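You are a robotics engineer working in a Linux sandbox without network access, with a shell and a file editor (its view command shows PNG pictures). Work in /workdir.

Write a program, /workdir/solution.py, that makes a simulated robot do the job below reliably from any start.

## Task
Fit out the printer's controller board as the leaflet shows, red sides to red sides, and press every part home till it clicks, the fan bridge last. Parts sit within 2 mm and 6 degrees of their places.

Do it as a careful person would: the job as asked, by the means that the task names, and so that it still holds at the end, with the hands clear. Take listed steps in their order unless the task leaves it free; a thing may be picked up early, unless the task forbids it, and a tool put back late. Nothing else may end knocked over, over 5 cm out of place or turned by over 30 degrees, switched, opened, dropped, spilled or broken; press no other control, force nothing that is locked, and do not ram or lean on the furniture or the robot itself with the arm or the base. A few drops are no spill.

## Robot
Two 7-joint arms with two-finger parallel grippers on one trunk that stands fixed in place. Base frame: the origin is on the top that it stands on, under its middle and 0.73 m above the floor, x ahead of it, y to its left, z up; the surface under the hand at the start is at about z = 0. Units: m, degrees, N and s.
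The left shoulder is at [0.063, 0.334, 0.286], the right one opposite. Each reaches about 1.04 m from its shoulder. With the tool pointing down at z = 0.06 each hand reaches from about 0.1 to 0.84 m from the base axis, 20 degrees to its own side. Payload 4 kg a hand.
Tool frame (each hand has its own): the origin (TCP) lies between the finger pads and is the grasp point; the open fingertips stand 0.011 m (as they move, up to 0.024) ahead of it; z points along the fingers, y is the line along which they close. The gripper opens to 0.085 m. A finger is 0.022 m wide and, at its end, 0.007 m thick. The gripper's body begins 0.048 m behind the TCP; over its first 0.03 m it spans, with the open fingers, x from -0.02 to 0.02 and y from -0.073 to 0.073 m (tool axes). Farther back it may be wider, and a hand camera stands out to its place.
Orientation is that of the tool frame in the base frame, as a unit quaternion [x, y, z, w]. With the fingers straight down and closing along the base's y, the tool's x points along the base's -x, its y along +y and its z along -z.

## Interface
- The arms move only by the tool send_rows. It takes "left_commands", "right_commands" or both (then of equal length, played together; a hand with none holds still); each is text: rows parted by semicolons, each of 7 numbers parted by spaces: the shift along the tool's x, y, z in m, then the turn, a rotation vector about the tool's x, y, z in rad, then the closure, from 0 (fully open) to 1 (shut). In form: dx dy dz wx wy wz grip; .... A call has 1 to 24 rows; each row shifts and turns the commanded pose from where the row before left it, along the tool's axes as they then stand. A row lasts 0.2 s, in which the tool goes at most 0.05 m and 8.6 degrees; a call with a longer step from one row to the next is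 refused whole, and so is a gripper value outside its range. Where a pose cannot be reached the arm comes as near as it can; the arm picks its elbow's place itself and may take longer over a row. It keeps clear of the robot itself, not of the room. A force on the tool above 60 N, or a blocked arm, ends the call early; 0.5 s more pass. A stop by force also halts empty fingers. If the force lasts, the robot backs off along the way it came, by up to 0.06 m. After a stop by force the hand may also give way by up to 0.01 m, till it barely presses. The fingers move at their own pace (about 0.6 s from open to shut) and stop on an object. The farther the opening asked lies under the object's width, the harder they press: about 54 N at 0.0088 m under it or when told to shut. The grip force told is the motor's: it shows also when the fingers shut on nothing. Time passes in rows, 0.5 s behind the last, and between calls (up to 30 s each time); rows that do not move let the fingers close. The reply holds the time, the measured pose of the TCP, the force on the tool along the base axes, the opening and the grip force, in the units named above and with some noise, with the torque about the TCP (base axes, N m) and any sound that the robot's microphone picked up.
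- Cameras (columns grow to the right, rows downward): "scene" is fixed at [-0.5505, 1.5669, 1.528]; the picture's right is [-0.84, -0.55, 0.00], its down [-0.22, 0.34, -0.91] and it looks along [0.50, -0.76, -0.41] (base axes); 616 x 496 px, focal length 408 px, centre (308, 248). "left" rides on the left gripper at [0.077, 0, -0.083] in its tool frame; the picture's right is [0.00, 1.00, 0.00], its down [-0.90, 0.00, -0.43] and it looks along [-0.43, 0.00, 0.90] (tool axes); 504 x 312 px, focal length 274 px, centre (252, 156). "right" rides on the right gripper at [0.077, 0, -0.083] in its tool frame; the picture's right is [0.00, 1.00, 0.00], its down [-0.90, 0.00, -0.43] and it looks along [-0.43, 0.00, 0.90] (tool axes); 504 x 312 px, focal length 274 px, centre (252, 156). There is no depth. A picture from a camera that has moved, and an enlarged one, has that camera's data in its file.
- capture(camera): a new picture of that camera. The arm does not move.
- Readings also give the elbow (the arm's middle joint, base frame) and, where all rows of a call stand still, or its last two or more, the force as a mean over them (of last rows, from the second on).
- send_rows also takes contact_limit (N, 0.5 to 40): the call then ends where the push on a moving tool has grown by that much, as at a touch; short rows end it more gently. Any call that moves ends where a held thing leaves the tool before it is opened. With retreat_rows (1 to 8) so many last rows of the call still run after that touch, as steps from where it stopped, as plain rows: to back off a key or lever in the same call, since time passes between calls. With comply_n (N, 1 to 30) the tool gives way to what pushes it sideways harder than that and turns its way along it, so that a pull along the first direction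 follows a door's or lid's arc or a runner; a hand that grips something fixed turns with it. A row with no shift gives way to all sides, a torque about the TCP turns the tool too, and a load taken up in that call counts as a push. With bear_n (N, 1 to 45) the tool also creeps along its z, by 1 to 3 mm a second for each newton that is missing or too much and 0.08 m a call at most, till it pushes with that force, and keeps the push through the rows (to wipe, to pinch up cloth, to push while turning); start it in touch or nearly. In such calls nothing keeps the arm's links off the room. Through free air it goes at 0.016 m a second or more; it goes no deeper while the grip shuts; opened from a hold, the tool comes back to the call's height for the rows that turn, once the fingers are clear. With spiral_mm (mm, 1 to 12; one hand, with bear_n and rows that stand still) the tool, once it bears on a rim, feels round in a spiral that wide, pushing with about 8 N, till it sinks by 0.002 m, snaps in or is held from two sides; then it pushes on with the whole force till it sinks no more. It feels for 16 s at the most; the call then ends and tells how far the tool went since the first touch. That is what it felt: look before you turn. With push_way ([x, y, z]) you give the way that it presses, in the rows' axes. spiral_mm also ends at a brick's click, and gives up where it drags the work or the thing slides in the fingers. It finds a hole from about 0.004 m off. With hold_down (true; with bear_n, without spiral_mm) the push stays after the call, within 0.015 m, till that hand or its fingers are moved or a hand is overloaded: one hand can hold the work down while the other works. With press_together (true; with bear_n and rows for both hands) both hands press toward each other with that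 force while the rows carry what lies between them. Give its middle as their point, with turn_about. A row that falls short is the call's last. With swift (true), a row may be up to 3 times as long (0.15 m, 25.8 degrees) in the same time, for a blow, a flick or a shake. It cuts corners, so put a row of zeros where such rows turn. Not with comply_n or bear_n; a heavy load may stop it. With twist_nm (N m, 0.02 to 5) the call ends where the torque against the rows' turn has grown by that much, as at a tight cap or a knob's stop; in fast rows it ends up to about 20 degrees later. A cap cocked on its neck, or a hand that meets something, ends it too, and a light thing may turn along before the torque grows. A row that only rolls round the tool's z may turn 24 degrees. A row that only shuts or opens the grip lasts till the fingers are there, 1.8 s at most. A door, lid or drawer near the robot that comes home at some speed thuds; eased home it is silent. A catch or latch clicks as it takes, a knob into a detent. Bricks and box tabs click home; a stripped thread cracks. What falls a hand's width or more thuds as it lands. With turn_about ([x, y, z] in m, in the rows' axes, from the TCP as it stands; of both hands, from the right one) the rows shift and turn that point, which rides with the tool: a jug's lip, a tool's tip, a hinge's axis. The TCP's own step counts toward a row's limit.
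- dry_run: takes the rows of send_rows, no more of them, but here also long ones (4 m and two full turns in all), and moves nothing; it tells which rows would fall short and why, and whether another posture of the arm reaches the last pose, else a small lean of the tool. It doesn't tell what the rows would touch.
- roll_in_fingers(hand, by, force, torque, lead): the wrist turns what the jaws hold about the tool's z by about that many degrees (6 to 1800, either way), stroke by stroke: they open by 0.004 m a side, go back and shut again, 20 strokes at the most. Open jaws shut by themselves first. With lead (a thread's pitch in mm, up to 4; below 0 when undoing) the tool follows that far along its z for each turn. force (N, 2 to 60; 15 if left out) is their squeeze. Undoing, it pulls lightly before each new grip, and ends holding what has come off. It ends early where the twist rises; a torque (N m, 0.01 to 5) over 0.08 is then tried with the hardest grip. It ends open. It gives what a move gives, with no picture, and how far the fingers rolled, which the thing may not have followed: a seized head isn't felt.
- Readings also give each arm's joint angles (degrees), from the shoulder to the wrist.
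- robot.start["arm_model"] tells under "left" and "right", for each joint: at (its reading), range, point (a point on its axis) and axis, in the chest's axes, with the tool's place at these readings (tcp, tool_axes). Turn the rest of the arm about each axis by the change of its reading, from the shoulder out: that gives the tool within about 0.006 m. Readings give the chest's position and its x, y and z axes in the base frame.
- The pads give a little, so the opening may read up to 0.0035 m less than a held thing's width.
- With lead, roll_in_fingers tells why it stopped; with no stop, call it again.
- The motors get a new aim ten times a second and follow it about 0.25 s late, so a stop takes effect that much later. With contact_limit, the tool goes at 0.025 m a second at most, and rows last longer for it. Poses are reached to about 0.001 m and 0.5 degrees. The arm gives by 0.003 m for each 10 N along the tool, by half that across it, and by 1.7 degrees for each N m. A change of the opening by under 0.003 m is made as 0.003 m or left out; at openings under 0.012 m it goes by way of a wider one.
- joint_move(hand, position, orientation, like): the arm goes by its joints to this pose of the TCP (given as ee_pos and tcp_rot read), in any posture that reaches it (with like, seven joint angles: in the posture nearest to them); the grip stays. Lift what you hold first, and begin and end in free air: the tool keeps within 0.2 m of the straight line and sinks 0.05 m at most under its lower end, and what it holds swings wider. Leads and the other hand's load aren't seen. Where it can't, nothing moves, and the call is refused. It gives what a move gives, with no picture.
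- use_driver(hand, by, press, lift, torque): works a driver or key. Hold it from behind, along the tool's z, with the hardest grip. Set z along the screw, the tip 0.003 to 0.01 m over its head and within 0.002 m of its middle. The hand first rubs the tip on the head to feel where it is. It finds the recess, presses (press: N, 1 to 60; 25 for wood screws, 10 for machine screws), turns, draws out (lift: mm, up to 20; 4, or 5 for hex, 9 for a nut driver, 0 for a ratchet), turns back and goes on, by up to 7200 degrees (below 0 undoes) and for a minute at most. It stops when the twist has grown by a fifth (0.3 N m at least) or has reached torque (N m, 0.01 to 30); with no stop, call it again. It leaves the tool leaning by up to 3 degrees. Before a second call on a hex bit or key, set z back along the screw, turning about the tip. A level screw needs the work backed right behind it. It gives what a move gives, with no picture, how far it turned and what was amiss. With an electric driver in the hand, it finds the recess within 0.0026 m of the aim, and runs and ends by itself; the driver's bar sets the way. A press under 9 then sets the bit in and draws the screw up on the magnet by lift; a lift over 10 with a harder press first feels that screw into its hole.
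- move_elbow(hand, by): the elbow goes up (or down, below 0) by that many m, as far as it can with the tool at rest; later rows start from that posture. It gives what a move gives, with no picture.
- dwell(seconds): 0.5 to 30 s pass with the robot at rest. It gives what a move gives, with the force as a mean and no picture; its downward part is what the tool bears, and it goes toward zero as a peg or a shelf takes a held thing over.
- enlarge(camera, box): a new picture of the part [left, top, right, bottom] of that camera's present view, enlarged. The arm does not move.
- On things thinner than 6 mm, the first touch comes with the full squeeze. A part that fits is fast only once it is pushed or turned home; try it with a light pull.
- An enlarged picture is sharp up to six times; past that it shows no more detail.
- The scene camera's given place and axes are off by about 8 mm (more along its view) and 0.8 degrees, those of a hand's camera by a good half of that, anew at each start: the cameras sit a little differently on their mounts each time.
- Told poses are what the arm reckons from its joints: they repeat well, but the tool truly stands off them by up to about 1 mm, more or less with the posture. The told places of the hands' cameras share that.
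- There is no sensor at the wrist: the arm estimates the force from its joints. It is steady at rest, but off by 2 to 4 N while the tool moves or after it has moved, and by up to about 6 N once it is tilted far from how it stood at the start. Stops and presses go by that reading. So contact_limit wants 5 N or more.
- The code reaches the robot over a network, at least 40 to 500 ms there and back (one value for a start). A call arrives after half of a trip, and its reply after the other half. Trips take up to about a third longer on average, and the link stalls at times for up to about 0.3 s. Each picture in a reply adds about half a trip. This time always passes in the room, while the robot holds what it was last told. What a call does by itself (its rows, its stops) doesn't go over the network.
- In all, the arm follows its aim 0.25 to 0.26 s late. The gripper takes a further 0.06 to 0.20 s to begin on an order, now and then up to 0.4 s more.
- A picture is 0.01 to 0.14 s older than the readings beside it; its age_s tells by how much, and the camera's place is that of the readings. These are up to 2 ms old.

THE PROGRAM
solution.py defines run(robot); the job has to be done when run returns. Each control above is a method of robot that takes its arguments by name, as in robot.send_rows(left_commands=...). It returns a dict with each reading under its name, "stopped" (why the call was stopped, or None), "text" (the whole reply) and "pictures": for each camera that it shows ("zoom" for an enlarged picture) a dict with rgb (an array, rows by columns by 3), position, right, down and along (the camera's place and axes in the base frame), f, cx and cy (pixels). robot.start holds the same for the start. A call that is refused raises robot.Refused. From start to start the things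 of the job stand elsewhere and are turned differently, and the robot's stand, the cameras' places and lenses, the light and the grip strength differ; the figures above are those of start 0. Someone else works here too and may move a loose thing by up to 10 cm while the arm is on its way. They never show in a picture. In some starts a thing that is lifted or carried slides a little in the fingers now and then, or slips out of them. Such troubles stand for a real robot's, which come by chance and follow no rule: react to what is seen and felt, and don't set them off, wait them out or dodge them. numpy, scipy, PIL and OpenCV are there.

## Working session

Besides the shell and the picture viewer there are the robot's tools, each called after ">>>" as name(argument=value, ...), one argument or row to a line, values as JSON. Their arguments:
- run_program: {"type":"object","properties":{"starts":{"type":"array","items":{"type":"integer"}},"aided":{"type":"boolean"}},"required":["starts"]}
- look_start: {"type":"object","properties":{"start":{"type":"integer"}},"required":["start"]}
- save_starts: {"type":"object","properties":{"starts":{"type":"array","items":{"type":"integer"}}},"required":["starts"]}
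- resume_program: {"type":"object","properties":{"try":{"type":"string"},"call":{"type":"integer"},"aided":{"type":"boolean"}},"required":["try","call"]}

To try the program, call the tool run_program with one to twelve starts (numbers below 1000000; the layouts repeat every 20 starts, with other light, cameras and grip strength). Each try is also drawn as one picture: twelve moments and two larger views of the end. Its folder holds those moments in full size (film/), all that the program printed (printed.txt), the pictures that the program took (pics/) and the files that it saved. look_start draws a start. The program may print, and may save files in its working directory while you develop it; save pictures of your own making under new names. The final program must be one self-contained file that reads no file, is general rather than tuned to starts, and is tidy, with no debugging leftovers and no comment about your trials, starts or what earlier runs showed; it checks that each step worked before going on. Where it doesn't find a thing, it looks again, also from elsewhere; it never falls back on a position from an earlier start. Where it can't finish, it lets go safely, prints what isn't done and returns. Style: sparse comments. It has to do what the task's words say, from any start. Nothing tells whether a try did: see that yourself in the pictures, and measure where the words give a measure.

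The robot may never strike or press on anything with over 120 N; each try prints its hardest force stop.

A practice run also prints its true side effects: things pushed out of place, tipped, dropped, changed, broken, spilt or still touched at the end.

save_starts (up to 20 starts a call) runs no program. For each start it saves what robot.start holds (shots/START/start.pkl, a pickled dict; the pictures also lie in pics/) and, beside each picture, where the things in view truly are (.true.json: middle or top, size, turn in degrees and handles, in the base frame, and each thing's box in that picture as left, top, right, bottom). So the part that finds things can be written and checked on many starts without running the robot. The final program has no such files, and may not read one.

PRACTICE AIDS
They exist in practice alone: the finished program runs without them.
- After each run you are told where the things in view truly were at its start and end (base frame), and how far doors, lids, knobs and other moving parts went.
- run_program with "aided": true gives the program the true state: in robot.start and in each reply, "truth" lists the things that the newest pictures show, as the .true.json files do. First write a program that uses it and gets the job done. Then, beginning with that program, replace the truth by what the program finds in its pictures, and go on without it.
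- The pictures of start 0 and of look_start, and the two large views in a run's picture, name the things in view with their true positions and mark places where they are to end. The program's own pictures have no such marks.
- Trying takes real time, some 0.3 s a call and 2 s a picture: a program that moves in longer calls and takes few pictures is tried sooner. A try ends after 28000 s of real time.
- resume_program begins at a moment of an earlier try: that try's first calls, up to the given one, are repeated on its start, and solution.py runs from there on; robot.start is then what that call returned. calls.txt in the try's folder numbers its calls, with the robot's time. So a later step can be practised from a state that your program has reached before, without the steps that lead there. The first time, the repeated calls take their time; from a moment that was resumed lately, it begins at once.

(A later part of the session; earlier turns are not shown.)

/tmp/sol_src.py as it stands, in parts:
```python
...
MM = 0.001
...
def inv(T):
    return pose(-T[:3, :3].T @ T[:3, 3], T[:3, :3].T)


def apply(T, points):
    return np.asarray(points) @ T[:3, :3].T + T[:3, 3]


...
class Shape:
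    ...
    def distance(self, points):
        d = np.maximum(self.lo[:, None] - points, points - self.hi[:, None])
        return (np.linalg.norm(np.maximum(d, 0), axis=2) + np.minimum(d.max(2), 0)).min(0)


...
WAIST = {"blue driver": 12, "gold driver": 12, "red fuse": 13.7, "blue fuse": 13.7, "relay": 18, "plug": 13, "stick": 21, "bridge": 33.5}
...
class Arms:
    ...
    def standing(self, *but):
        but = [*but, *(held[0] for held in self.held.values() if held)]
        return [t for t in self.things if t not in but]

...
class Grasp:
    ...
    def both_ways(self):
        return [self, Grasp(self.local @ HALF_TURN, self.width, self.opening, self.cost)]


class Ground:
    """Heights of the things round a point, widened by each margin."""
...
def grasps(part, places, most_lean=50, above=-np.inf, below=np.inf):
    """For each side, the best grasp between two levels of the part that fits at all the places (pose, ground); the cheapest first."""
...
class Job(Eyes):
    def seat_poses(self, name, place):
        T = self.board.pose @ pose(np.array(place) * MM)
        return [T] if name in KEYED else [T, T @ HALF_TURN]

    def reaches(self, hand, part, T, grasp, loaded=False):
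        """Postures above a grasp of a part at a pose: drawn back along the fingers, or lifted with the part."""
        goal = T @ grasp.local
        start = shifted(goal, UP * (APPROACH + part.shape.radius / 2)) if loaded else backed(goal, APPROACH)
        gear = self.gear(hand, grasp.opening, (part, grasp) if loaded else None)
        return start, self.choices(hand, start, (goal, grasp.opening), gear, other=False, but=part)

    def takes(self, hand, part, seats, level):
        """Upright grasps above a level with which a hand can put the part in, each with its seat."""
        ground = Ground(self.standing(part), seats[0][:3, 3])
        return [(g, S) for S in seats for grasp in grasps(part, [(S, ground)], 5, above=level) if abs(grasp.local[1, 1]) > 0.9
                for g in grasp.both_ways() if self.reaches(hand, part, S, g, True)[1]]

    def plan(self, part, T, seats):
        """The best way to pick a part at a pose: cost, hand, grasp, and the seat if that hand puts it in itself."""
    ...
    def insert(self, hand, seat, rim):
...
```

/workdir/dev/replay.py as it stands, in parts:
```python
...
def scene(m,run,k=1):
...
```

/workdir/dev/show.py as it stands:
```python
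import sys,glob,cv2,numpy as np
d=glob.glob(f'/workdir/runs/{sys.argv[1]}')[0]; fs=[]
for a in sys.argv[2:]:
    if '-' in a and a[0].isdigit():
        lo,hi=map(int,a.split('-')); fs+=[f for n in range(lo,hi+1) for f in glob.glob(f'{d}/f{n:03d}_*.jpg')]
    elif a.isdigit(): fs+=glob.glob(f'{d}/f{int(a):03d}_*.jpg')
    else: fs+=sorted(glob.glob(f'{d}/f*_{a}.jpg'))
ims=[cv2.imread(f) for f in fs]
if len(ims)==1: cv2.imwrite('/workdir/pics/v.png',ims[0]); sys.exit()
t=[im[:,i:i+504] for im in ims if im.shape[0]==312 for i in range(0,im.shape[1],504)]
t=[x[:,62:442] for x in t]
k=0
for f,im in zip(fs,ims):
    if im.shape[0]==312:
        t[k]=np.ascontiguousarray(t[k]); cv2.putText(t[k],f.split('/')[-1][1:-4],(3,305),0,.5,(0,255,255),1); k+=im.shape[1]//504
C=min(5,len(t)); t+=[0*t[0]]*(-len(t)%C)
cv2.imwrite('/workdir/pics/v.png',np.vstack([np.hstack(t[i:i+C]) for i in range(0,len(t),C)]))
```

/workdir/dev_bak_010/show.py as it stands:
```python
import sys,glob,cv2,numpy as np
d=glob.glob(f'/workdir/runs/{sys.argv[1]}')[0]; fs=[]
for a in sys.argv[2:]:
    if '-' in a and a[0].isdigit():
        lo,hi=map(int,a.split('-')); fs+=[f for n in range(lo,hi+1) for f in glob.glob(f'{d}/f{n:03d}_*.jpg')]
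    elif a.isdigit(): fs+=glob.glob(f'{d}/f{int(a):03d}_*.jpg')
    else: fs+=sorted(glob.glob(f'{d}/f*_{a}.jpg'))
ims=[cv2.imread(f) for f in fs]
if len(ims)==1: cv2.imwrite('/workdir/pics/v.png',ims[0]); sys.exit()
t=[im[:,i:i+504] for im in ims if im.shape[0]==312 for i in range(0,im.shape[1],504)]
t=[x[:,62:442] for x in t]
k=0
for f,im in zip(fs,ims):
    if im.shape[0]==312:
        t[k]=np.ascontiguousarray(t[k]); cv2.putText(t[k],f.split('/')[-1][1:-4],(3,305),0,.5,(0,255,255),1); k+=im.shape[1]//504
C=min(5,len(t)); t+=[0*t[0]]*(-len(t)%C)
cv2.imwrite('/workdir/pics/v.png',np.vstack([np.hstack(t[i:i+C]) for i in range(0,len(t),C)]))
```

View /workdir/runs/017_start0/f001_survey.jpg

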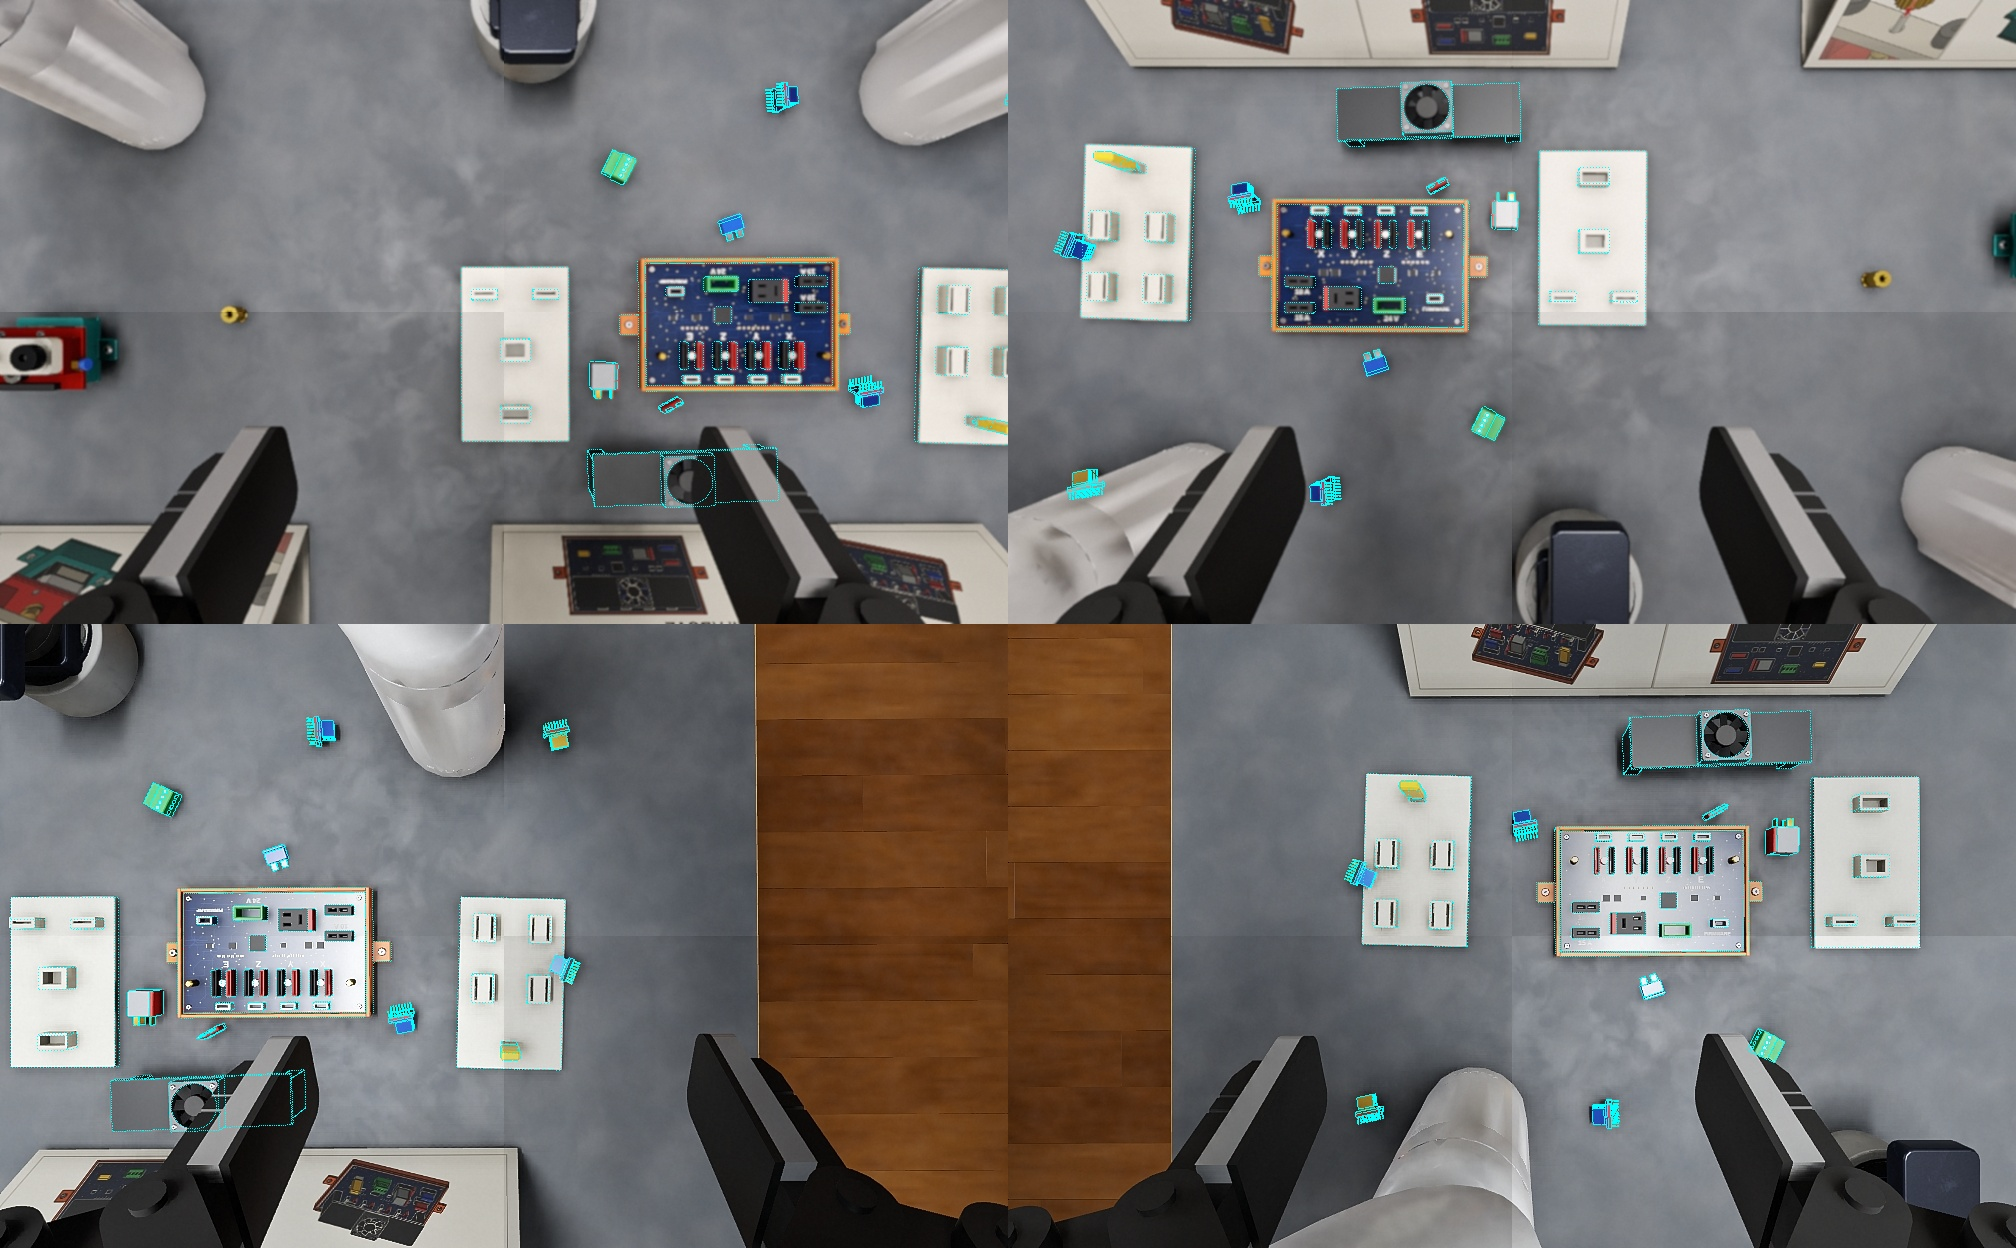

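```bash
cd /workdir && cat runs/016_start4/printed.txt | cut -c1-200 | tail -n +121 | grep -v register; echo; cat runs/016_start0/printed.txt | cut -c1-200 | grep -v register
```

```text
[410 760s] #33 held gold driver 0.82 change [-0.048  0.177  0.054  2.748 -0.106  1.32 ]
[410 760s] hover error [-0.25   0.126  0.266  2.683  0.128  0.948]
[415 768s]   reply send_rows {'contact_limit': 6} stopped in row 9 (right hand): the force on the tool changed by as much as was asked; the commanded pose now lies on the row's line, as far along as t
[415 768s] touch [-0.408  0.624  4.352  0.012  0.043 -0.111] [-1.3, -0.6, 1.7] 0
[416 771s] press 12 [-0.517  0.633  4.147  0.174  0.205 -0.112] [-2.7, -3.4, 11.4] 0
[417 773s] press 22 [-0.462  0.488  3.945  0.255  0.124 -0.111] [-4.6, -6.3, 22.0] 0
[418 775s] press 33 [-1.129  0.242  0.544  0.336  0.367 -0.033] [-7.3, -7.7, 32.0] 0
[419 777s]   reply send_rows {'bear_n': 45} heard: snap | stops so far: 1, the hardest at 60 N | stopped in row 4 (right hand): the force on the tool passed its limit at 60 N (the readings are from af
[419 777s] press 45 [-0.531 -0.365 -5.453  0.174  0.205 -0.112] [-0.6, 0.0, 2.1] 0
[420 778s]   reply send_rows {} stops so far: 1, the hardest at 60 N
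[423 780s] #34 seated gold driver 0.8 change [ 0.18  -0.001 -1.088 -0.033 -0.456 -0.068]
[433 799s] #35 inspect red fuse 0.68 change [ 0.507 -1.8    0.906 -4.729 -0.804  0.105]
[433 799s] plan red fuse [ 0.288 -0.012  0.009] 8.0 right 0.0182 0.0242 33.2674 True
[437 810s] #36 pick red fuse 0.81 change [ 0.131  0.04  -0.687 -0.644 -0.047  0.042]
[442 818s]   reply send_rows {'contact_limit': 8} stops so far: 1, the hardest at 60 N | stopped in row 9 (right hand): the force on the tool changed by as much as was asked; the commanded pose now li
[443 820s]   reply send_rows {} stops so far: 1, the hardest at 60 N
TROUBLE the right hand was stopped: stopped in row 9 (right hand): the force on the tool changed by as much as was asked; the commanded pose now lies on the row's line, as far along as the tool got
[451 836s] #37 inspect blue fuse 0.89 change [-0.045 -1.083 -0.247  0.151 -0.501 -0.128]
TROUBLE no plan
[459 855s] #38 inspect relay 0.85 change [ 0.441  0.671  0.013 -0.326 -0.049  0.233]
[459 855s] plan relay [0.147 0.044 0.008] 3.6 right 0.022 0.031 0.1168 True
[463 861s] #39 pick relay 0.87 change [-0.036  0.26  -0.002  0.118 -0.029 -0.006]
[469 871s] grip right 0.022 0.022 18.6
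[472 875s] #40 held relay 0.74 change [-0.062 -2.024  1.075 -0.724 -0.572 -0.737]
[472 875s] meeting 63 12 [ 0.172 -0.168  0.088]
[480 894s] #41 held relay 0.65 change [ 0.353  0.568 -0.812  0.495 -0.62   0.912]
[486 904s] grip left 0.0159 0.0155 37.7
[491 909s] #42 held relay 0.77 change [0.296 0.234 0.257 1.341 1.554 0.206]
[504 938s] #43 held relay 0.76 change [-2.143  0.323 -2.46  -0.885  5.848 -1.198]
[504 938s] hover error [-1.933  0.014 -2.875 -1.163  6.028 -1.139]
[510 944s] #44 held relay 0.79 change [ 2.359  0.243  2.11  -0.115 -8.289 -0.651]
[510 944s] hover error [ 2.119  0.376  2.085 -0.409 -8.173 -0.799]
[516 951s] #45 held relay 0.77 change [-2.783 -0.456 -1.11  -0.319  9.003  0.523]
[516 951s] hover error [-2.308 -0.115 -0.895 -0.442  8.54   0.749]
[522 957s] #46 held relay 0.8 change [ 2.725  0.16   1.796  0.306 -9.219 -0.42 ]
[522 957s] hover error [ 3.01   0.215  1.483  0.084 -9.52  -0.291]
[527 966s]   reply send_rows {'contact_limit': 6} stops so far: 1, the hardest at 60 N | stopped in row 9 (left hand): the force on the tool changed by as much as was asked; the commanded pose now lie
[527 966s] touch [ 0.33   0.078  6.048 -0.126  0.293 -0.31 ] [-4.5, -1.1, -0.1] 0
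[528 968s]   reply send_rows {'bear_n': 12} stops so far: 1, the hardest at 60 N
[528 968s] press 12 [ 0.328 -0.022  5.248 -0.126  0.293 -0.31 ] [-5.9, 0.5, 10.8] 0
[529 970s] press 22 [ 0.226  0.078  3.648 -0.126  0.293 -0.31 ] [-6.7, 2.1, 20.7] 0
[530 972s]   reply send_rows {'bear_n': 33} heard: snap | stops so far: 1, the hardest at 60 N
[530 972s] press 33 [ 0.141 -0.019 -0.252 -0.122  0.131 -0.147] [-7.6, 4.4, 32.4] 0
[531 975s]   reply send_rows {'bear_n': 45} stops so far: 1, the hardest at 60 N
[531 975s] press 45 [-0.446  0.04  -2.45  -0.044  0.375 -0.149] [-8.6, 7.3, 43.6] 0
TROUBLE the left hand fell short
[544 1003s] #47 inspect plug 0.86 change [ 0.33   0.675  0.364 -0.338 -0.134 -0.109]
[544 1003s] plan plug [0.124 0.167 0.007] 3.6 right 0.021 0.03 0.5603 True
[549 1013s] #48 pick plug 0.97 change [ 0.196  0.055  0.143  0.21  -0.027 -0.127]
[555 1023s] grip right 0.021 0.0209 18.6
[558 1027s] #49 held plug 0.92 change [ 0.308  0.503 -0.206  0.555 -0.283 -0.111]
[558 1027s] meeting 39 12 [ 0.288 -0.097  0.106]
[565 1050s] #50 held plug 0.84 change [ 0.127  0.157  0.297 -0.195  0.286  0.458]
[571 1059s] grip left 0.0142 0.014 37.6
[576 1064s] #51 held plug 0.82 change [-0.512  0.232 -0.408 -0.866 -0.265 -0.494]
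[590 1099s] #52 held plug 0.78 change [ 0.748  0.003  0.136 -0.793  0.414  0.098]
[590 1099s] hover error [ 0.976  0.082  0.338 -1.002  0.071  0.279]
[596 1105s] #53 held plug 0.76 change [-0.015 -0.135  0.307  0.395 -0.057 -0.161]
[596 1105s] hover error [ 0.023  0.355  0.667  0.447 -0.221 -0.128]
[602 1111s] #54 held plug 0.79 change [-0.071  0.327  0.043 -0.131  0.321  0.121]
[602 1111s] hover error [-0.011  0.112 -0.299 -0.089  0.339  0.077]
[607 1116s] #55 held plug 0.75 change [ 0.141 -0.101 -0.035  0.102 -0.433  0.043]
[607 1116s] hover error [ 0.411 -0.034 -0.128  0.096 -0.659  0.032]
[612 1125s]   reply send_rows {'contact_limit': 6} stops so far: 1, the hardest at 60 N | stopped in row 9 (left hand): the force on the tool changed by as much as was asked; the commanded pose now li
[612 1125s] touch [ 0.143  0.11   6.433  0.014 -0.091 -0.042] [-4.1, -0.8, -0.1] 0
[613 1127s]   reply send_rows {'bear_n': 12} stops so far: 1, the hardest at 60 N
[613 1127s] press 12 [ 0.542  0.01   5.833  0.014 -0.091 -0.042] [-5.6, 2.2, 12.3] 0
[614 1129s]   reply send_rows {'bear_n': 22} heard: snap | stops so far: 1, the hardest at 60 N
[614 1129s] press 22 [ 0.425  0.01   0.032  0.013  0.071 -0.041] [-6.4, 2.3, 19.3] 0
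[615 1132s]   reply send_rows {'bear_n': 33} stops so far: 1, the hardest at 60 N
[615 1132s] press 33 [ 0.538  0.519 -1.162  0.175 -0.254  0.036] [-6.6, 4.5, 31.9] 0
[616 1134s] press 45 [ 1.186  0.466 -5.065  0.095 -0.335  0.036] [-8.6, 5.1, 42.9] 0
TROUBLE the left hand fell short
[628 1160s] #56 inspect stick 0.89 change [ 0.171  0.79   1.029  0.157 -0.121  1.261]
[628 1160s] plan stick [0.34  0.243 0.027] 0.3 left 0.0074 0.0164 0.139 False
[632 1170s] #57 pick stick 0.97 change [-0.455  0.295  0.519  0.115 -0.012 -0.217]
[635 1177s] grip left 0.0074 0.0076 49.7
[638 1180s] #58 held stick 0.92 change [ 0.809 -1.347  1.269  0.575  2.141 -1.133]
[650 1206s] #59 held stick 0.89 change [-7.037  0.187 -3.202 -0.314  7.985  0.473]
[650 1206s] hover error [-6.964  0.405 -3.175 -0.368  8.105  0.339]
[656 1212s] #60 held stick 0.91 change [ 0.214  0.04  -0.052  0.217  0.059 -0.254]
[656 1212s] hover error [ 0.2   -0.165 -0.04   0.115 -0.282 -0.519]
[661 1221s]   reply send_rows {'contact_limit': 6} stops so far: 1, the hardest at 60 N | stopped in row 10 (left hand): the force on the tool changed by as much as was asked; the commanded pose now l
[661 1221s] touch [ 0.091 -0.614  2.975 -0.26   0.048  0.015] [-4.1, -2.2, -1.2] 0
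[662 1224s]   reply send_rows {'bear_n': 12} stops so far: 1, the hardest at 60 N
[662 1224s] press 12 [ 0.305 -0.509  2.978 -0.252 -0.121 -0.064] [-5.8, 0.3, 11.6] 0
[663 1226s] press 22 [ 0.197 -0.484  2.969  0.078 -0.111 -0.117] [-6.5, 2.6, 21.6] 0
[664 1228s] press 33 [ 0.311 -0.369  2.968  0.248 -0.279 -0.182] [-7.6, 4.4, 31.6] 0
[665 1230s] press 45 [ 0.321 -0.369  2.872  0.249 -0.44  -0.181] [-9.3, 6.9, 44.2] 0
TROUBLE the left hand fell short
[678 1261s] #61 inspect bridge 0.75 change [ 0.477  0.118  0.041 -0.191  0.059  0.044]
[678 1261s] plan bridge [0.367 0.06  0.022] 0.3 right 0.04 0.049 0.2694 False
[682 1266s] #62 pick bridge 0.7 change [ 0.375  0.045 -0.113  0.131  0.012  0.01 ]
[688 1277s] grip right 0.04 0.04 49.4
[691 1281s] #63 held bridge 0.66 change [-0.195 -0.027 -1.138  0.292  0.226 -0.082]
[703 1299s] #64 held bridge 0.7 change [ 0.184 -0.038  0.518 -0.177 -0.33   0.046]
[703 1299s] hover error [ 0.297 -0.427  0.483 -0.351 -0.649 -0.348]
[709 1305s] #65 held bridge 0.7 change [ 0.228  0.292 -0.036  0.033  0.083 -0.052]
[709 1305s] hover error [-0.495 -0.005 -0.126 -0.088 -0.222  0.172]
[715 1311s] #66 held bridge 0.7 change [-0.094  0.065  0.135 -0.004 -0.023  0.109]
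[715 1311s] hover error [-0.252 -0.67  -0.224 -0.322 -0.016 -0.177]
[721 1317s] #67 held bridge 0.7 change [ 0.193 -0.1   -0.201 -0.132 -0.107  0.002]
[721 1317s] hover error [-0.375 -0.757  0.19  -0.34  -0.008 -0.175]
[726 1327s] touch [ 0.444 -0.011  1.443  0.004  0.107  0.283] [-0.1, -1.3, 2.8] 0
[727 1330s] press 12 [ 0.561 -0.097  0.96   0.119  0.107  0.169] [-1.8, -4.1, 12.7] 0
[728 1332s]   reply send_rows {'bear_n': 22} heard: snap | stops so far: 1, the hardest at 60 N
[728 1332s] press 22 [ 0.263 -0.112 -0.157  0.004  0.107  0.169] [-3.3, -6.7, 21.2] 0
[729 1334s]   reply send_rows {'bear_n': 33} stops so far: 1, the hardest at 60 N
[729 1334s] press 33 [ 0.263 -0.112 -0.257  0.004  0.107  0.169] [-5.2, -10.1, 33.2] 0
[730 1336s] press 45 [ 0.263 -0.112 -0.257  0.004  0.107  0.169] [-6.6, -12.7, 43.2] 0
TROUBLE the right hand fell short

[6 8s] board [ 0.26   0.175 -0.   ] 3038.1915
[65 113s] calibrated 10 4 0.7456 [0.26  0.175 0.   ] [array([ 0.86 , -0.032, -6.349,  4.015, -3.211,  6.702]), array([ 3.039, -3.098,  3.495, -6.471, -5.476,  0.969])]
[113 171s] #1 survey [('leaflet', [552, 175, 107], 20), ('holder', [285, -15, 8], 0), ('holder', [289, 379, 8], 0), ('bridge', [384, 122, 21], 0), ('plug', [126, 74, 7], 90), ('relay', [308, 60, 9], 9
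[122 212s] #2 inspect blue driver 0.84 change [ 0.183  0.448  0.35  -0.123 -0.467  0.008]
[122 212s] plan blue driver [0.067 0.215 0.007] 6.2 right 0.0203 0.0293 1.8016 True
[128 229s] #3 pick blue driver 0.78 change [-0.168 -0.018 -0.17   0.066 -0.114 -0.012]
[134 239s] grip right 0.0203 0.0205 16.7
[137 242s] #4 held blue driver 0.82 change [ 1.057 -0.25   1.081  0.217  0.231  0.228]
[137 242s] meeting 87 12 [0.303 0.132 0.106]
[137 242s] refused right 4 [ 64.9  48.4 -43.5  86.4  37.5  58.1 156.3] [ 32.354  42.124  -0.    116.73   94.454 -51.517 113.481] [0.308 0.114 0.118]
[138 246s] refused right 3 [ 48.   45.5 -22.6 101.4  65.    3.7 136.2] [ 32.354  42.124  -0.    116.73   94.454 -51.517 113.481] [0.308 0.114 0.118]
[145 257s] #5 held blue driver 0.81 change [-0.732 -0.01  -0.615 -0.099 -0.527  0.01 ]
[151 266s] grip left 0.0139 0.0141 40.6
[156 270s] #6 held blue driver 0.8 change [ 0.496 -0.174 -0.132 -1.094 -0.115 -0.216]
[160 283s] refused left 4 [-16.2  31.5 -25.2 111.7 -53.1  74.6 116.4] [  -4.258   13.973  -53.371  139.27  -156.177  -24.62    46.309] [0.253 0.139 0.131]
[175 310s] #7 held blue driver 0.85 change [ 0.262  0.012  0.017 -0.914  0.136 -1.19 ]
[175 310s] hover error [ 0.416  0.464 -0.524 -1.229 -0.027 -1.459]
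[181 315s] #8 held blue driver 0.86 change [ 0.076  0.026  0.159 -0.06   0.368 -0.017]
[181 315s] hover error [-0.097 -0.272  0.532 -0.156  0.491  0.065]
[187 321s] #9 held blue driver 0.86 change [ 0.248  0.093 -0.39   0.202 -0.19   0.165]
[187 321s] hover error [ 0.041  0.583  0.048  0.14  -0.751  0.213]
[193 326s] #10 held blue driver 0.87 change [-0.393 -0.009  0.32  -0.017  0.141 -0.046]
[193 326s] hover error [ 0.26   0.111 -0.14   0.032  0.28   0.181]
[198 333s]   reply send_rows {'contact_limit': 6} stopped in row 8 (left hand): the force on the tool changed by as much as was asked; the commanded pose now lies on the row's line, as far along as th
[198 333s] touch [-0.011  0.112  4.527 -0.125 -0.208  0.173] [0.4, -0.5, 0.0] 0
[199 335s] press 12 [-0.113  0.118  4.328  0.037 -0.206  0.173] [-1.0, 0.3, 10.5] 0
[200 337s] press 22 [-0.269 -0.024  3.63   0.279 -0.122  0.175] [-2.8, 1.5, 21.9] 0
[201 340s]   reply send_rows {'bear_n': 33} heard: snap
[201 340s] press 33 [ 0.216  0.366 -3.873  0.118 -0.122  0.012] [0.2, 1.5, 33.0] 0
[202 342s] press 45 [ 0.214  0.366 -4.273  0.118 -0.119 -0.15 ] [0.5, 2.4, 46.4] 0
TROUBLE the left hand fell short
[215 374s] #11 inspect blue driver 0.79 change [-0.116 -0.243  3.868  0.532 -0.556  0.117]
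[215 374s] plan blue driver [0.286 0.217 0.025] 0.6 left 0.0095 0.0185 1.0434 False
[219 381s] #12 pick blue driver 0.86 change [ 0.037 -0.525  0.288  0.044  0.082  0.045]
[225 390s] grip left 0.0095 0.0095 54.4
[226 391s]   reply send_rows {} heard: pop
[228 393s] #13 held blue driver 0.79 change [ 0.469  1.005 -1.181 -1.229  0.208  0.015]
[241 411s] #14 held blue driver 0.81 change [-0.315  0.521  0.096  1.727 -0.301 -0.207]
[241 411s] hover error [ 0.299 -0.329  0.794  1.611 -0.437  0.069]
[247 417s] #15 held blue driver 0.77 change [ 0.059 -0.624  0.984  0.659  0.229  0.64 ]
[247 417s] hover error [-0.104 -0.379  0.854  0.665  0.362  0.709]
[253 422s] #16 held blue driver 0.61 change [ 0.433  0.671  0.61   2.643 -1.322  0.063]
[253 422s] hover error [-0.064  1.102  0.572  2.85  -1.305  0.199]
[259 427s] #17 held blue driver 0.72 change [-0.198  2.128  1.195 11.161  0.468 -1.052]
[259 427s] hover error [ 0.265  2.114  0.302 11.377  0.069 -1.158]
[264 434s]   reply send_rows {'contact_limit': 6} stopped in row 8 (left hand): the force on the tool changed by as much as was asked; the commanded pose now lies on the row's line, as far along as th
[264 434s] touch [ 0.337  0.683  5.256  0.235 -0.29   0.001] [0.6, 0.2, 0.2] 0
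[265 437s] press 12 [ 0.338  0.751  5.18   0.008 -0.291  0.003] [0.4, -0.2, 12.3] 0
[266 439s] press 22 [ 0.435  0.95   4.08   0.008 -0.291  0.003] [0.8, 0.4, 21.2] 0
[267 441s] press 33 [ 0.371  1.051  3.979  0.008 -0.162  0.101] [-0.3, 1.2, 32.8] 0
[268 443s] press 45 [ 0.168  1.682  3.055  0.235 -0.161  0.1  ] [-2.2, 1.8, 44.8] 0
TROUBLE the left hand fell short
[281 475s] #18 inspect blue driver 0.6 change [  0.209  -3.278   0.083 -17.631  -0.859  -0.326]
[281 475s] plan blue driver [0.288 0.189 0.028] 0.8 right 0.0095 0.0185 17.3981 False
[285 482s] #19 pick blue driver 0.78 change [-0.4   -0.769 -0.259 -1.061  0.088  0.066]
[291 492s] grip right 0.0095 0.0095 54.0
[294 495s] #20 held blue driver 0.79 change [ 0.307  0.131 -0.773 -1.429 -0.008 -0.146]
[305 512s] #21 held blue driver 0.65 change [ 0.176  0.005  0.992 -0.83  -1.108 -0.483]
[305 512s] hover error [-0.19  -0.566  0.779 -0.917 -1.117 -0.484]
[311 517s] #22 held blue driver 0.71 change [ 0.381 -0.252  0.091 -0.498 -0.757  0.263]
[311 517s] hover error [-0.557 -0.114  0.773 -0.273 -0.499  0.137]
[317 522s] #23 held blue driver 0.64 change [ 0.088 -0.803  0.687 -0.59  -0.794 -0.01 ]
[317 522s] hover error [-0.297 -0.749  0.964 -0.762 -0.593 -0.314]
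[323 528s] #24 held blue driver 0.67 change [-0.293  0.408 -0.284  0.451  0.622  0.106]
[323 528s] hover error [ 0.366  0.267 -0.322  0.04   0.598  0.028]
[328 535s]   reply send_rows {'contact_limit': 6} stopped in row 7 (right hand): the force on the tool changed by as much as was asked; the commanded pose now lies on the row's line, as far along as t
[328 535s] touch [ 0.597  0.3    5.726 -0.076 -0.091  0.012] [-0.9, 0.5, -0.3] 0
[329 537s] press 12 [ 0.426  0.3    5.628 -0.078  0.026 -0.099] [-2.6, -3.0, 10.6] 0
[330 539s] press 22 [ 0.126  0.169  5.429  0.036  0.026 -0.102] [-4.6, -7.2, 22.9] 0
[331 541s] press 33 [ 0.022 -0.46   4.63   0.152  0.031 -0.218] [-6.8, -11.0, 32.8] 0
[332 543s] press 45 [-0.209 -0.822  3.832  0.381 -0.083 -0.225] [-9.5, -15.9, 45.1] 0
TROUBLE the right hand fell short
[344 578s] #25 inspect gold driver 0.84 change [ 2.017  0.926 -0.409  0.665 -0.852  0.653]
TROUBLE no plan
[346 584s]   reply send_rows {} heard: thud
[354 600s] #26 inspect red fuse 0.81 change [-0.295  0.442  1.523 -0.475  0.213 -0.113]
[354 600s] plan red fuse [0.329 0.118 0.009] 6.6 left 0.0182 0.0242 15.0444 True
[361 618s] #27 pick red fuse 0.77 change [-0.056 -0.078  0.041  0.053  0.03  -0.052]
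[367 627s] grip left 0.0182 0.0182 15.8
[370 631s] #28 held red fuse 0.89 change [ 0.004 -0.465  0.472  0.32   0.541 -0.138]
[370 631s] meeting 448 12 [ 0.317 -0.15   0.187]
[377 655s] #29 held red fuse 0.81 change [-0.508 -0.121 -0.706 -0.482 -1.153 -0.086]
[383 664s] grip right 0.0051 0.0053 51.1
[388 669s] #30 held red fuse 0.8 change [ 0.742 -0.025 -0.862 -0.712  0.468 -0.267]
[402 696s] #31 held red fuse 0.75 change [-0.267  0.001 -0.066 -1.113  1.835  3.849]
[402 696s] hover error [ 0.348 -0.543  0.536 -0.988  1.538  3.774]
[408 701s] #32 held red fuse 0.66 change [ 0.476 -0.182 -1.211  5.48   5.404 -4.868]
[408 701s] hover error [ 0.038 -0.122 -1.222  5.09   5.268 -4.847]
[414 707s] #33 held red fuse 0.81 change [-0.346 -0.084  1.361 -5.633 -6.706  2.29 ]
[414 707s] hover error [ 0.075 -0.655  1.457 -5.758 -6.784  1.955]
[420 712s] #34 held red fuse 0.7 change [ 0.058  0.103 -1.013  4.481  3.379 -2.618]
[420 712s] hover error [ 0.096  0.107 -1.294  4.618  3.576 -2.253]
[425 720s]   reply send_rows {'contact_limit': 6} stopped in row 11 (right hand): the force on the tool changed by as much as was asked; the commanded pose now lies on the row's line, as far along as 
[425 720s] touch [ 0.685 -0.075  4.66   0.116  0.07   0.149] [0.8, 1.2, 1.2] 0
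[426 722s] press 12 [ 0.687 -0.089  4.466 -0.045  0.068  0.142] [-0.7, -3.3, 12.2] 0
[427 724s] press 22 [ 0.687 -0.089  4.466 -0.045  0.068  0.142] [-1.8, -7.2, 21.6] 0
[428 726s] press 33 [ 1.821 -0.404  3.596 -0.201 -0.263  0.062] [-3.1, -9.2, 32.7] 0
[429 729s] press 45 [ 1.865 -0.862  3.293 -0.283 -0.184  0.058] [-3.7, -13.7, 44.3] 0
[430 731s]   reply send_rows {} heard: snap
TROUBLE the right hand fell short
[441 754s] #35 inspect blue fuse 0.87 change [-0.719  0.276  0.391 -0.301 -0.093 -0.478]
TROUBLE no plan
[449 767s] #36 inspect relay 0.75 change [-0.464 -1.069  0.639  0.125  0.201  0.308]
[449 767s] plan relay [0.308 0.06  0.007] 3.7 left 0.022 0.031 0.1288 True
[456 782s] #37 pick relay 0.93 change [ 0.348  0.431 -0.282 -0.028 -0.071  0.051]
[462 791s] grip left 0.022 0.022 16.1
[465 794s] #38 held relay 0.8 change [ 0.421  0.069  0.396 -0.605 -0.567 -0.115]
[465 794s] meeting 61 12 [ 0.333 -0.051  0.083]
[471 811s] #39 held relay 0.79 change [-0.467  0.576 -0.625  0.614 -0.176  0.17 ]
[477 820s] grip right 0.0159 0.0156 38.7
[482 824s] #40 held relay 0.81 change [-0.764  0.124  0.079 -0.517 -0.206  0.402]
[484 837s]   reply joint_move {'hand': 'right'} stopped (right hand): the held thing left the tool; the commanded pose is now the measured one
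TROUBLE the right arm was stopped: stopped (right hand): the held thing left the tool; the commanded pose is now the measured one
```

```bash
cd /workdir && python3 dev/show.py 016_start4 7-10 14-17
```

```text
(no output)
```

View /workdir/pics/v.png

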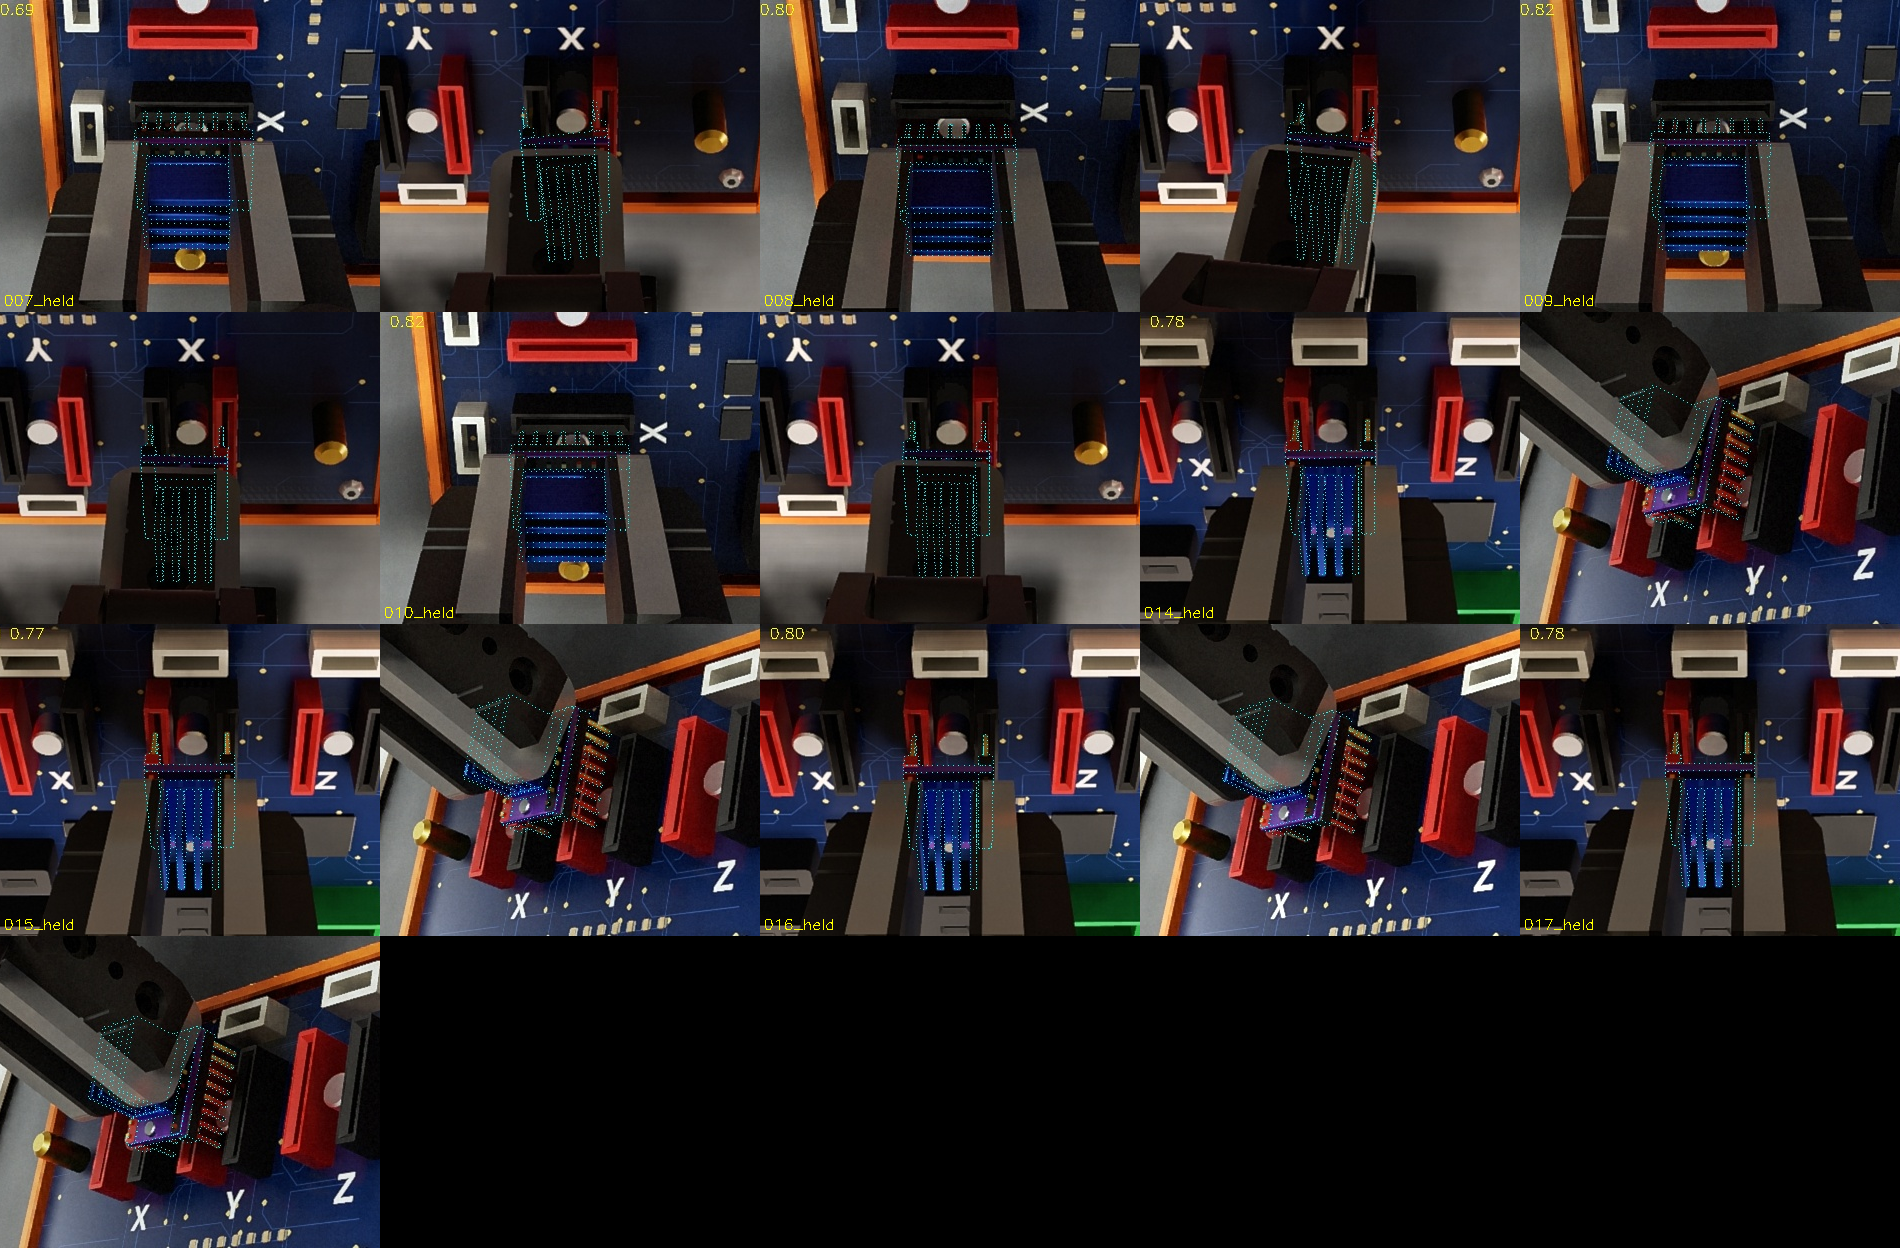

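```bash
cd /workdir && cp -r dev dev_bak_018 && cat > /tmp/plancov.py <<'EOF'
import sys,time,glob,numpy as np
sys.path.insert(0,'/workdir/dev'); import st, replay
m=st.lib()
for run in sys.argv[1:]:
    try: job=replay.scene(m,run)
    except Exception as e: continue
    out=[]; t=time.time()
    for part in [t for t in job.things if t.loose]:
        seat=[s for s in m.SEATS if s[0]==part.name][0]
        p=job.plan(part,part.pose,job.seat_poses(*seat[:2]))
        out.append(f"{part.name[:6]}:"+("NONE"+str((part.middle*1000).round().astype(int).tolist()) if not p else f"{p[0]:.0f}{p[1][0]}{'H' if p[3] is None else ''}"))
    print(run,' '.join(out),'%.0fs'%(time.time()-t),flush=True)
EOF
python3 /tmp/plancov.py $(ls runs | grep -E '^01[78]')
```

```text
017_start0 bridge:1l plug:4rH relay:4lH stick:0l blue f:NONE[177, 173, 2] blue d:6lH blue d:6rH blue d:6lH red fu:7lH gold d:NONE[72, 421, 7] 6s
017_start2 bridge:1r plug:4lH red fu:NONE[159, 11, 3] relay:NONE[165, 148, 8] stick:1l gold d:NONE[334, 251, 8] blue d:NONE[160, 388, 12] blue d:6rH blue d:7rH blue f:NONE[209, 194, 16] 4s
017_start3 bridge:0r plug:4lH stick:0l red fu:6rH relay:4lH gold d:5rH blue d:5rH blue d:5rH blue d:9lH 3s
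017_start5 bridge:1r plug:4lH relay:4lH stick:1l red fu:6rH gold d:5rH blue d:6rH blue d:6rH blue d:8rH blue f:NONE[292, -166, 8] 3s
017_start6 bridge:1l relay:4lH plug:4rH blue f:NONE[110, 46, 2] stick:0l red fu:7lH blue d:5rH blue d:6rH blue d:4rH gold d:4rH 4s
017_start7 bridge:0r plug:4lH relay:5lH blue f:NONE[396, -204, 3] red fu:7lH stick:0l gold d:5rH blue d:5rH blue d:6lH blue d:5rH 3s
017_start9 bridge:1l plug:4lH blue f:6lH relay:NONE[186, 245, 7] red fu:NONE[163, 153, 1] blue d:5lH blue d:6lH blue d:NONE[313, 374, 7] gold d:12lH 2s
018_start11 bridge:0l plug:4rH relay:4lH red fu:NONE[162, -37, 3] stick:1r blue f:6rH blue d:5rH gold d:5lH blue d:5rH blue d:4rH 4s
018_start12 bridge:0l plug:4lH stick:1r red fu:7rH relay:4lH blue f:6lH blue d:5lH blue d:5rH blue d:5rH gold d:9lH 4s
018_start13 bridge:0r plug:4rH stick:0l red fu:NONE[338, -272, 1] blue d:6rH blue f:7rH blue d:NONE[359, 133, 8] gold d:5rH relay:5rH blue d:1r 4s
018_start14 bridge:1r plug:4rH red fu:7rH stick:0l blue f:6lH blue d:5lH blue d:5lH gold d:7rH blue d:5rH relay:5lH 3s
018_start15 bridge:1l plug:4rH red fu:6lH relay:5lH stick:1l blue f:15lH blue d:5lH blue d:NONE[402, 322, 6] gold d:NONE[380, 83, 7] blue d:5rH 3s
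018_start16 bridge:1l plug:4lH stick:1l red fu:NONE[126, 85, 2] relay:4lH blue d:5lH gold d:NONE[191, 360, 7] blue f:15lH blue d:13lH blue d:1r 4s
018_start18 bridge:1r relay:4rH plug:4lH red fu:7lH stick:0l gold d:5rH blue d:5lH blue d:5lH blue d:5rH blue f:NONE[247, -28, 15] 3s
018_start19 bridge:0r relay:4rH plug:4lH blue f:NONE[400, -101, 3] stick:0l red fu:NONE[269, -93, 14] blue d:5rH blue d:10lH blue d:5rH gold d:5rH 3s
```

```bash
cd /workdir && cat > /tmp/plandiag.py <<'EOF'
import sys,time,glob,numpy as np
sys.path.insert(0,'/workdir/dev'); import st, replay
m=st.lib(); MM=m.MM
for run in sys.argv[1:]:
    try: job=replay.scene(m,run)
    except Exception as e: continue
    for part in [t for t in job.things if t.loose]:
        seat=[s for s in m.SEATS if s[0]==part.name][0]; seats=job.seat_poses(*seat[:2])
        if job.plan(part,part.pose,seats): continue
        T=part.pose; here=(T,m.Ground(job.standing(part),part.middle,part)); w=m.WAIST[part.name]*MM
        anyg=m.grasps(part,[here]); low=m.grasps(part,[here],below=w-0.7*MM)
        r=lambda gs:[sum(bool(job.reaches(h,part,T,g)[1]) for G in gs for g in G.both_ways()) for h in m.HANDS]
        near=sorted((round(float(t.shape.distance(m.apply(m.inv(t.pose)@T,part.shape.corners)).min())*1000),t.name) for t in job.standing(part))[:2]
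        print(run[4:],part.name,(part.middle*1000).round(),'up',T[2,:3].round(2),'low %.1f'%(1000*m.apply(T,part.shape.corners)[:,2].min()),'any',len(anyg),r(anyg),'giver',len(low),r(low),'takes',[len(job.takes(h,part,seats,w+0.7*MM)) for h in m.HANDS],near)
EOF
python3 /tmp/plandiag.py $(ls runs | grep -E '^01[78]')
```

```text
start0 blue fuse [177. 173.   2.] up [0.01 1.   0.05] low -0.2 any 7 [3, 13] giver 1 [0, 2] takes [0, 4] [(16, 'board'), (88, 'plug')]
start0 gold driver [ 72. 421.   7.] up [-0.97 -0.02 -0.24] low -0.8 any 7 [2, 0] giver 5 [0, 0] takes [2, 2] [(35, 'robot'), (131, 'holder')]
start2 red fuse [159.  11.   3.] up [-0.    1.    0.05] low 0.6 any 7 [8, 6] giver 1 [0, 0] takes [0, 4] [(38, 'holder'), (55, 'blue driver')]
start2 relay [165. 148.   8.] up [-0.06  1.   -0.01] low -1.1 any 14 [5, 17] giver 4 [0, 6] takes [0, 2] [(27, 'board'), (29, 'bridge')]
start2 gold driver [334. 251.   8.] up [-0.97  0.01 -0.23] low 0.5 any 7 [7, 9] giver 0 [0, 0] takes [2, 2] [(4, 'board'), (38, 'blue driver')]
start2 blue driver [160. 388.  12.] up [ 0.97  0.   -0.22] low 5.3 any 7 [4, 1] giver 2 [0, 0] takes [2, 2] [(0, 'holder'), (53, 'robot')]
start2 blue fuse [209. 194.  16.] up [-0.08  0.99 -0.11] low 12.1 any 3 [4, 6] giver 1 [0, 2] takes [0, 4] [(0, 'board'), (38, 'relay')]
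start5 blue fuse [ 292. -166.    8.] up [-0.02  1.    0.05] low 5.9 any 7 [9, 12] giver 0 [0, 0] takes [4, 4] [(1, 'holder'), (112, 'bridge')]
start6 blue fuse [110.  46.   2.] up [-0.01 -1.    0.08] low -0.1 any 8 [1, 2] giver 2 [0, 0] takes [4, 4] [(53, 'blue driver'), (63, 'robot')]
start7 blue fuse [ 396. -204.    3.] up [ 0.01 -1.    0.06] low 1.1 any 8 [2, 6] giver 2 [0, 0] takes [4, 4] [(24, 'holder'), (28, 'leaflet')]
start9 relay [186. 245.   7.] up [-0.01  1.    0.  ] low -0.9 any 14 [5, 14] giver 0 [0, 0] takes [0, 2] [(2, 'board'), (63, 'gold driver')]
start9 red fuse [163. 153.   1.] up [-0.    1.    0.07] low -1.2 any 7 [6, 10] giver 1 [0, 2] takes [0, 4] [(32, 'board'), (71, 'relay')]
start9 blue driver [313. 374.   7.] up [-0.97  0.   -0.24] low -0.1 any 7 [13, 5] giver 0 [0, 0] takes [0, 2] [(8, 'blue driver'), (39, 'bridge')]
start11 red fuse [162. -37.   3.] up [0.   0.99 0.11] low 0.1 any 6 [12, 8] giver 0 [0, 0] takes [4, 4] [(29, 'board'), (79, 'blue driver')]
start13 red fuse [ 338. -272.    1.] up [-0.04 -0.99  0.12] low -1.7 any 6 [7, 4] giver 0 [0, 0] takes [4, 4] [(36, 'wall'), (105, 'neighbours')]
start13 blue driver [359. 133.   8.] up [-0.97 -0.   -0.23] low 0.7 any 5 [1, 0] giver 0 [0, 0] takes [2, 2] [(2, 'bridge'), (27, 'board')]
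start15 blue driver [402. 322.   6.] up [-0.97 -0.   -0.24] low -1.0 any 7 [2, 5] giver 0 [0, 0] takes [2, 2] [(3, 'leaflet'), (62, 'bridge')]
start15 gold driver [380.  83.   7.] up [-0.97  0.02 -0.26] low -0.5 any 3 [2, 2] giver 0 [0, 0] takes [2, 2] [(4, 'bridge'), (24, 'leaflet')]
start16 red fuse [126.  85.   2.] up [-0.01  1.    0.06] low -0.5 any 7 [1, 6] giver 1 [0, 1] takes [0, 4] [(92, 'robot'), (96, 'robot')]
start16 gold driver [191. 360.   7.] up [-0.97 -0.   -0.23] low 0.1 any 7 [3, 3] giver 1 [0, 0] takes [2, 2] [(2, 'board'), (36, 'blue fuse')]
start18 blue fuse [247. -28.  15.] up [ 0.01 -1.    0.06] low 12.4 any 2 [4, 4] giver 0 [0, 0] takes [4, 4] [(1, 'board'), (72, 'bridge')]
start19 blue fuse [ 400. -101.    3.] up [0.   1.   0.06] low 0.6 any 7 [0, 0] giver 1 [0, 0] takes [4, 4] [(21, 'leaflet'), (24, 'bridge')]
start19 red fuse [269. -93.  14.] up [-0.01  1.    0.06] low 11.9 any 0 [0, 0] giver 0 [0, 0] takes [4, 4] [(0, 'board'), (98, 'bridge')]
```

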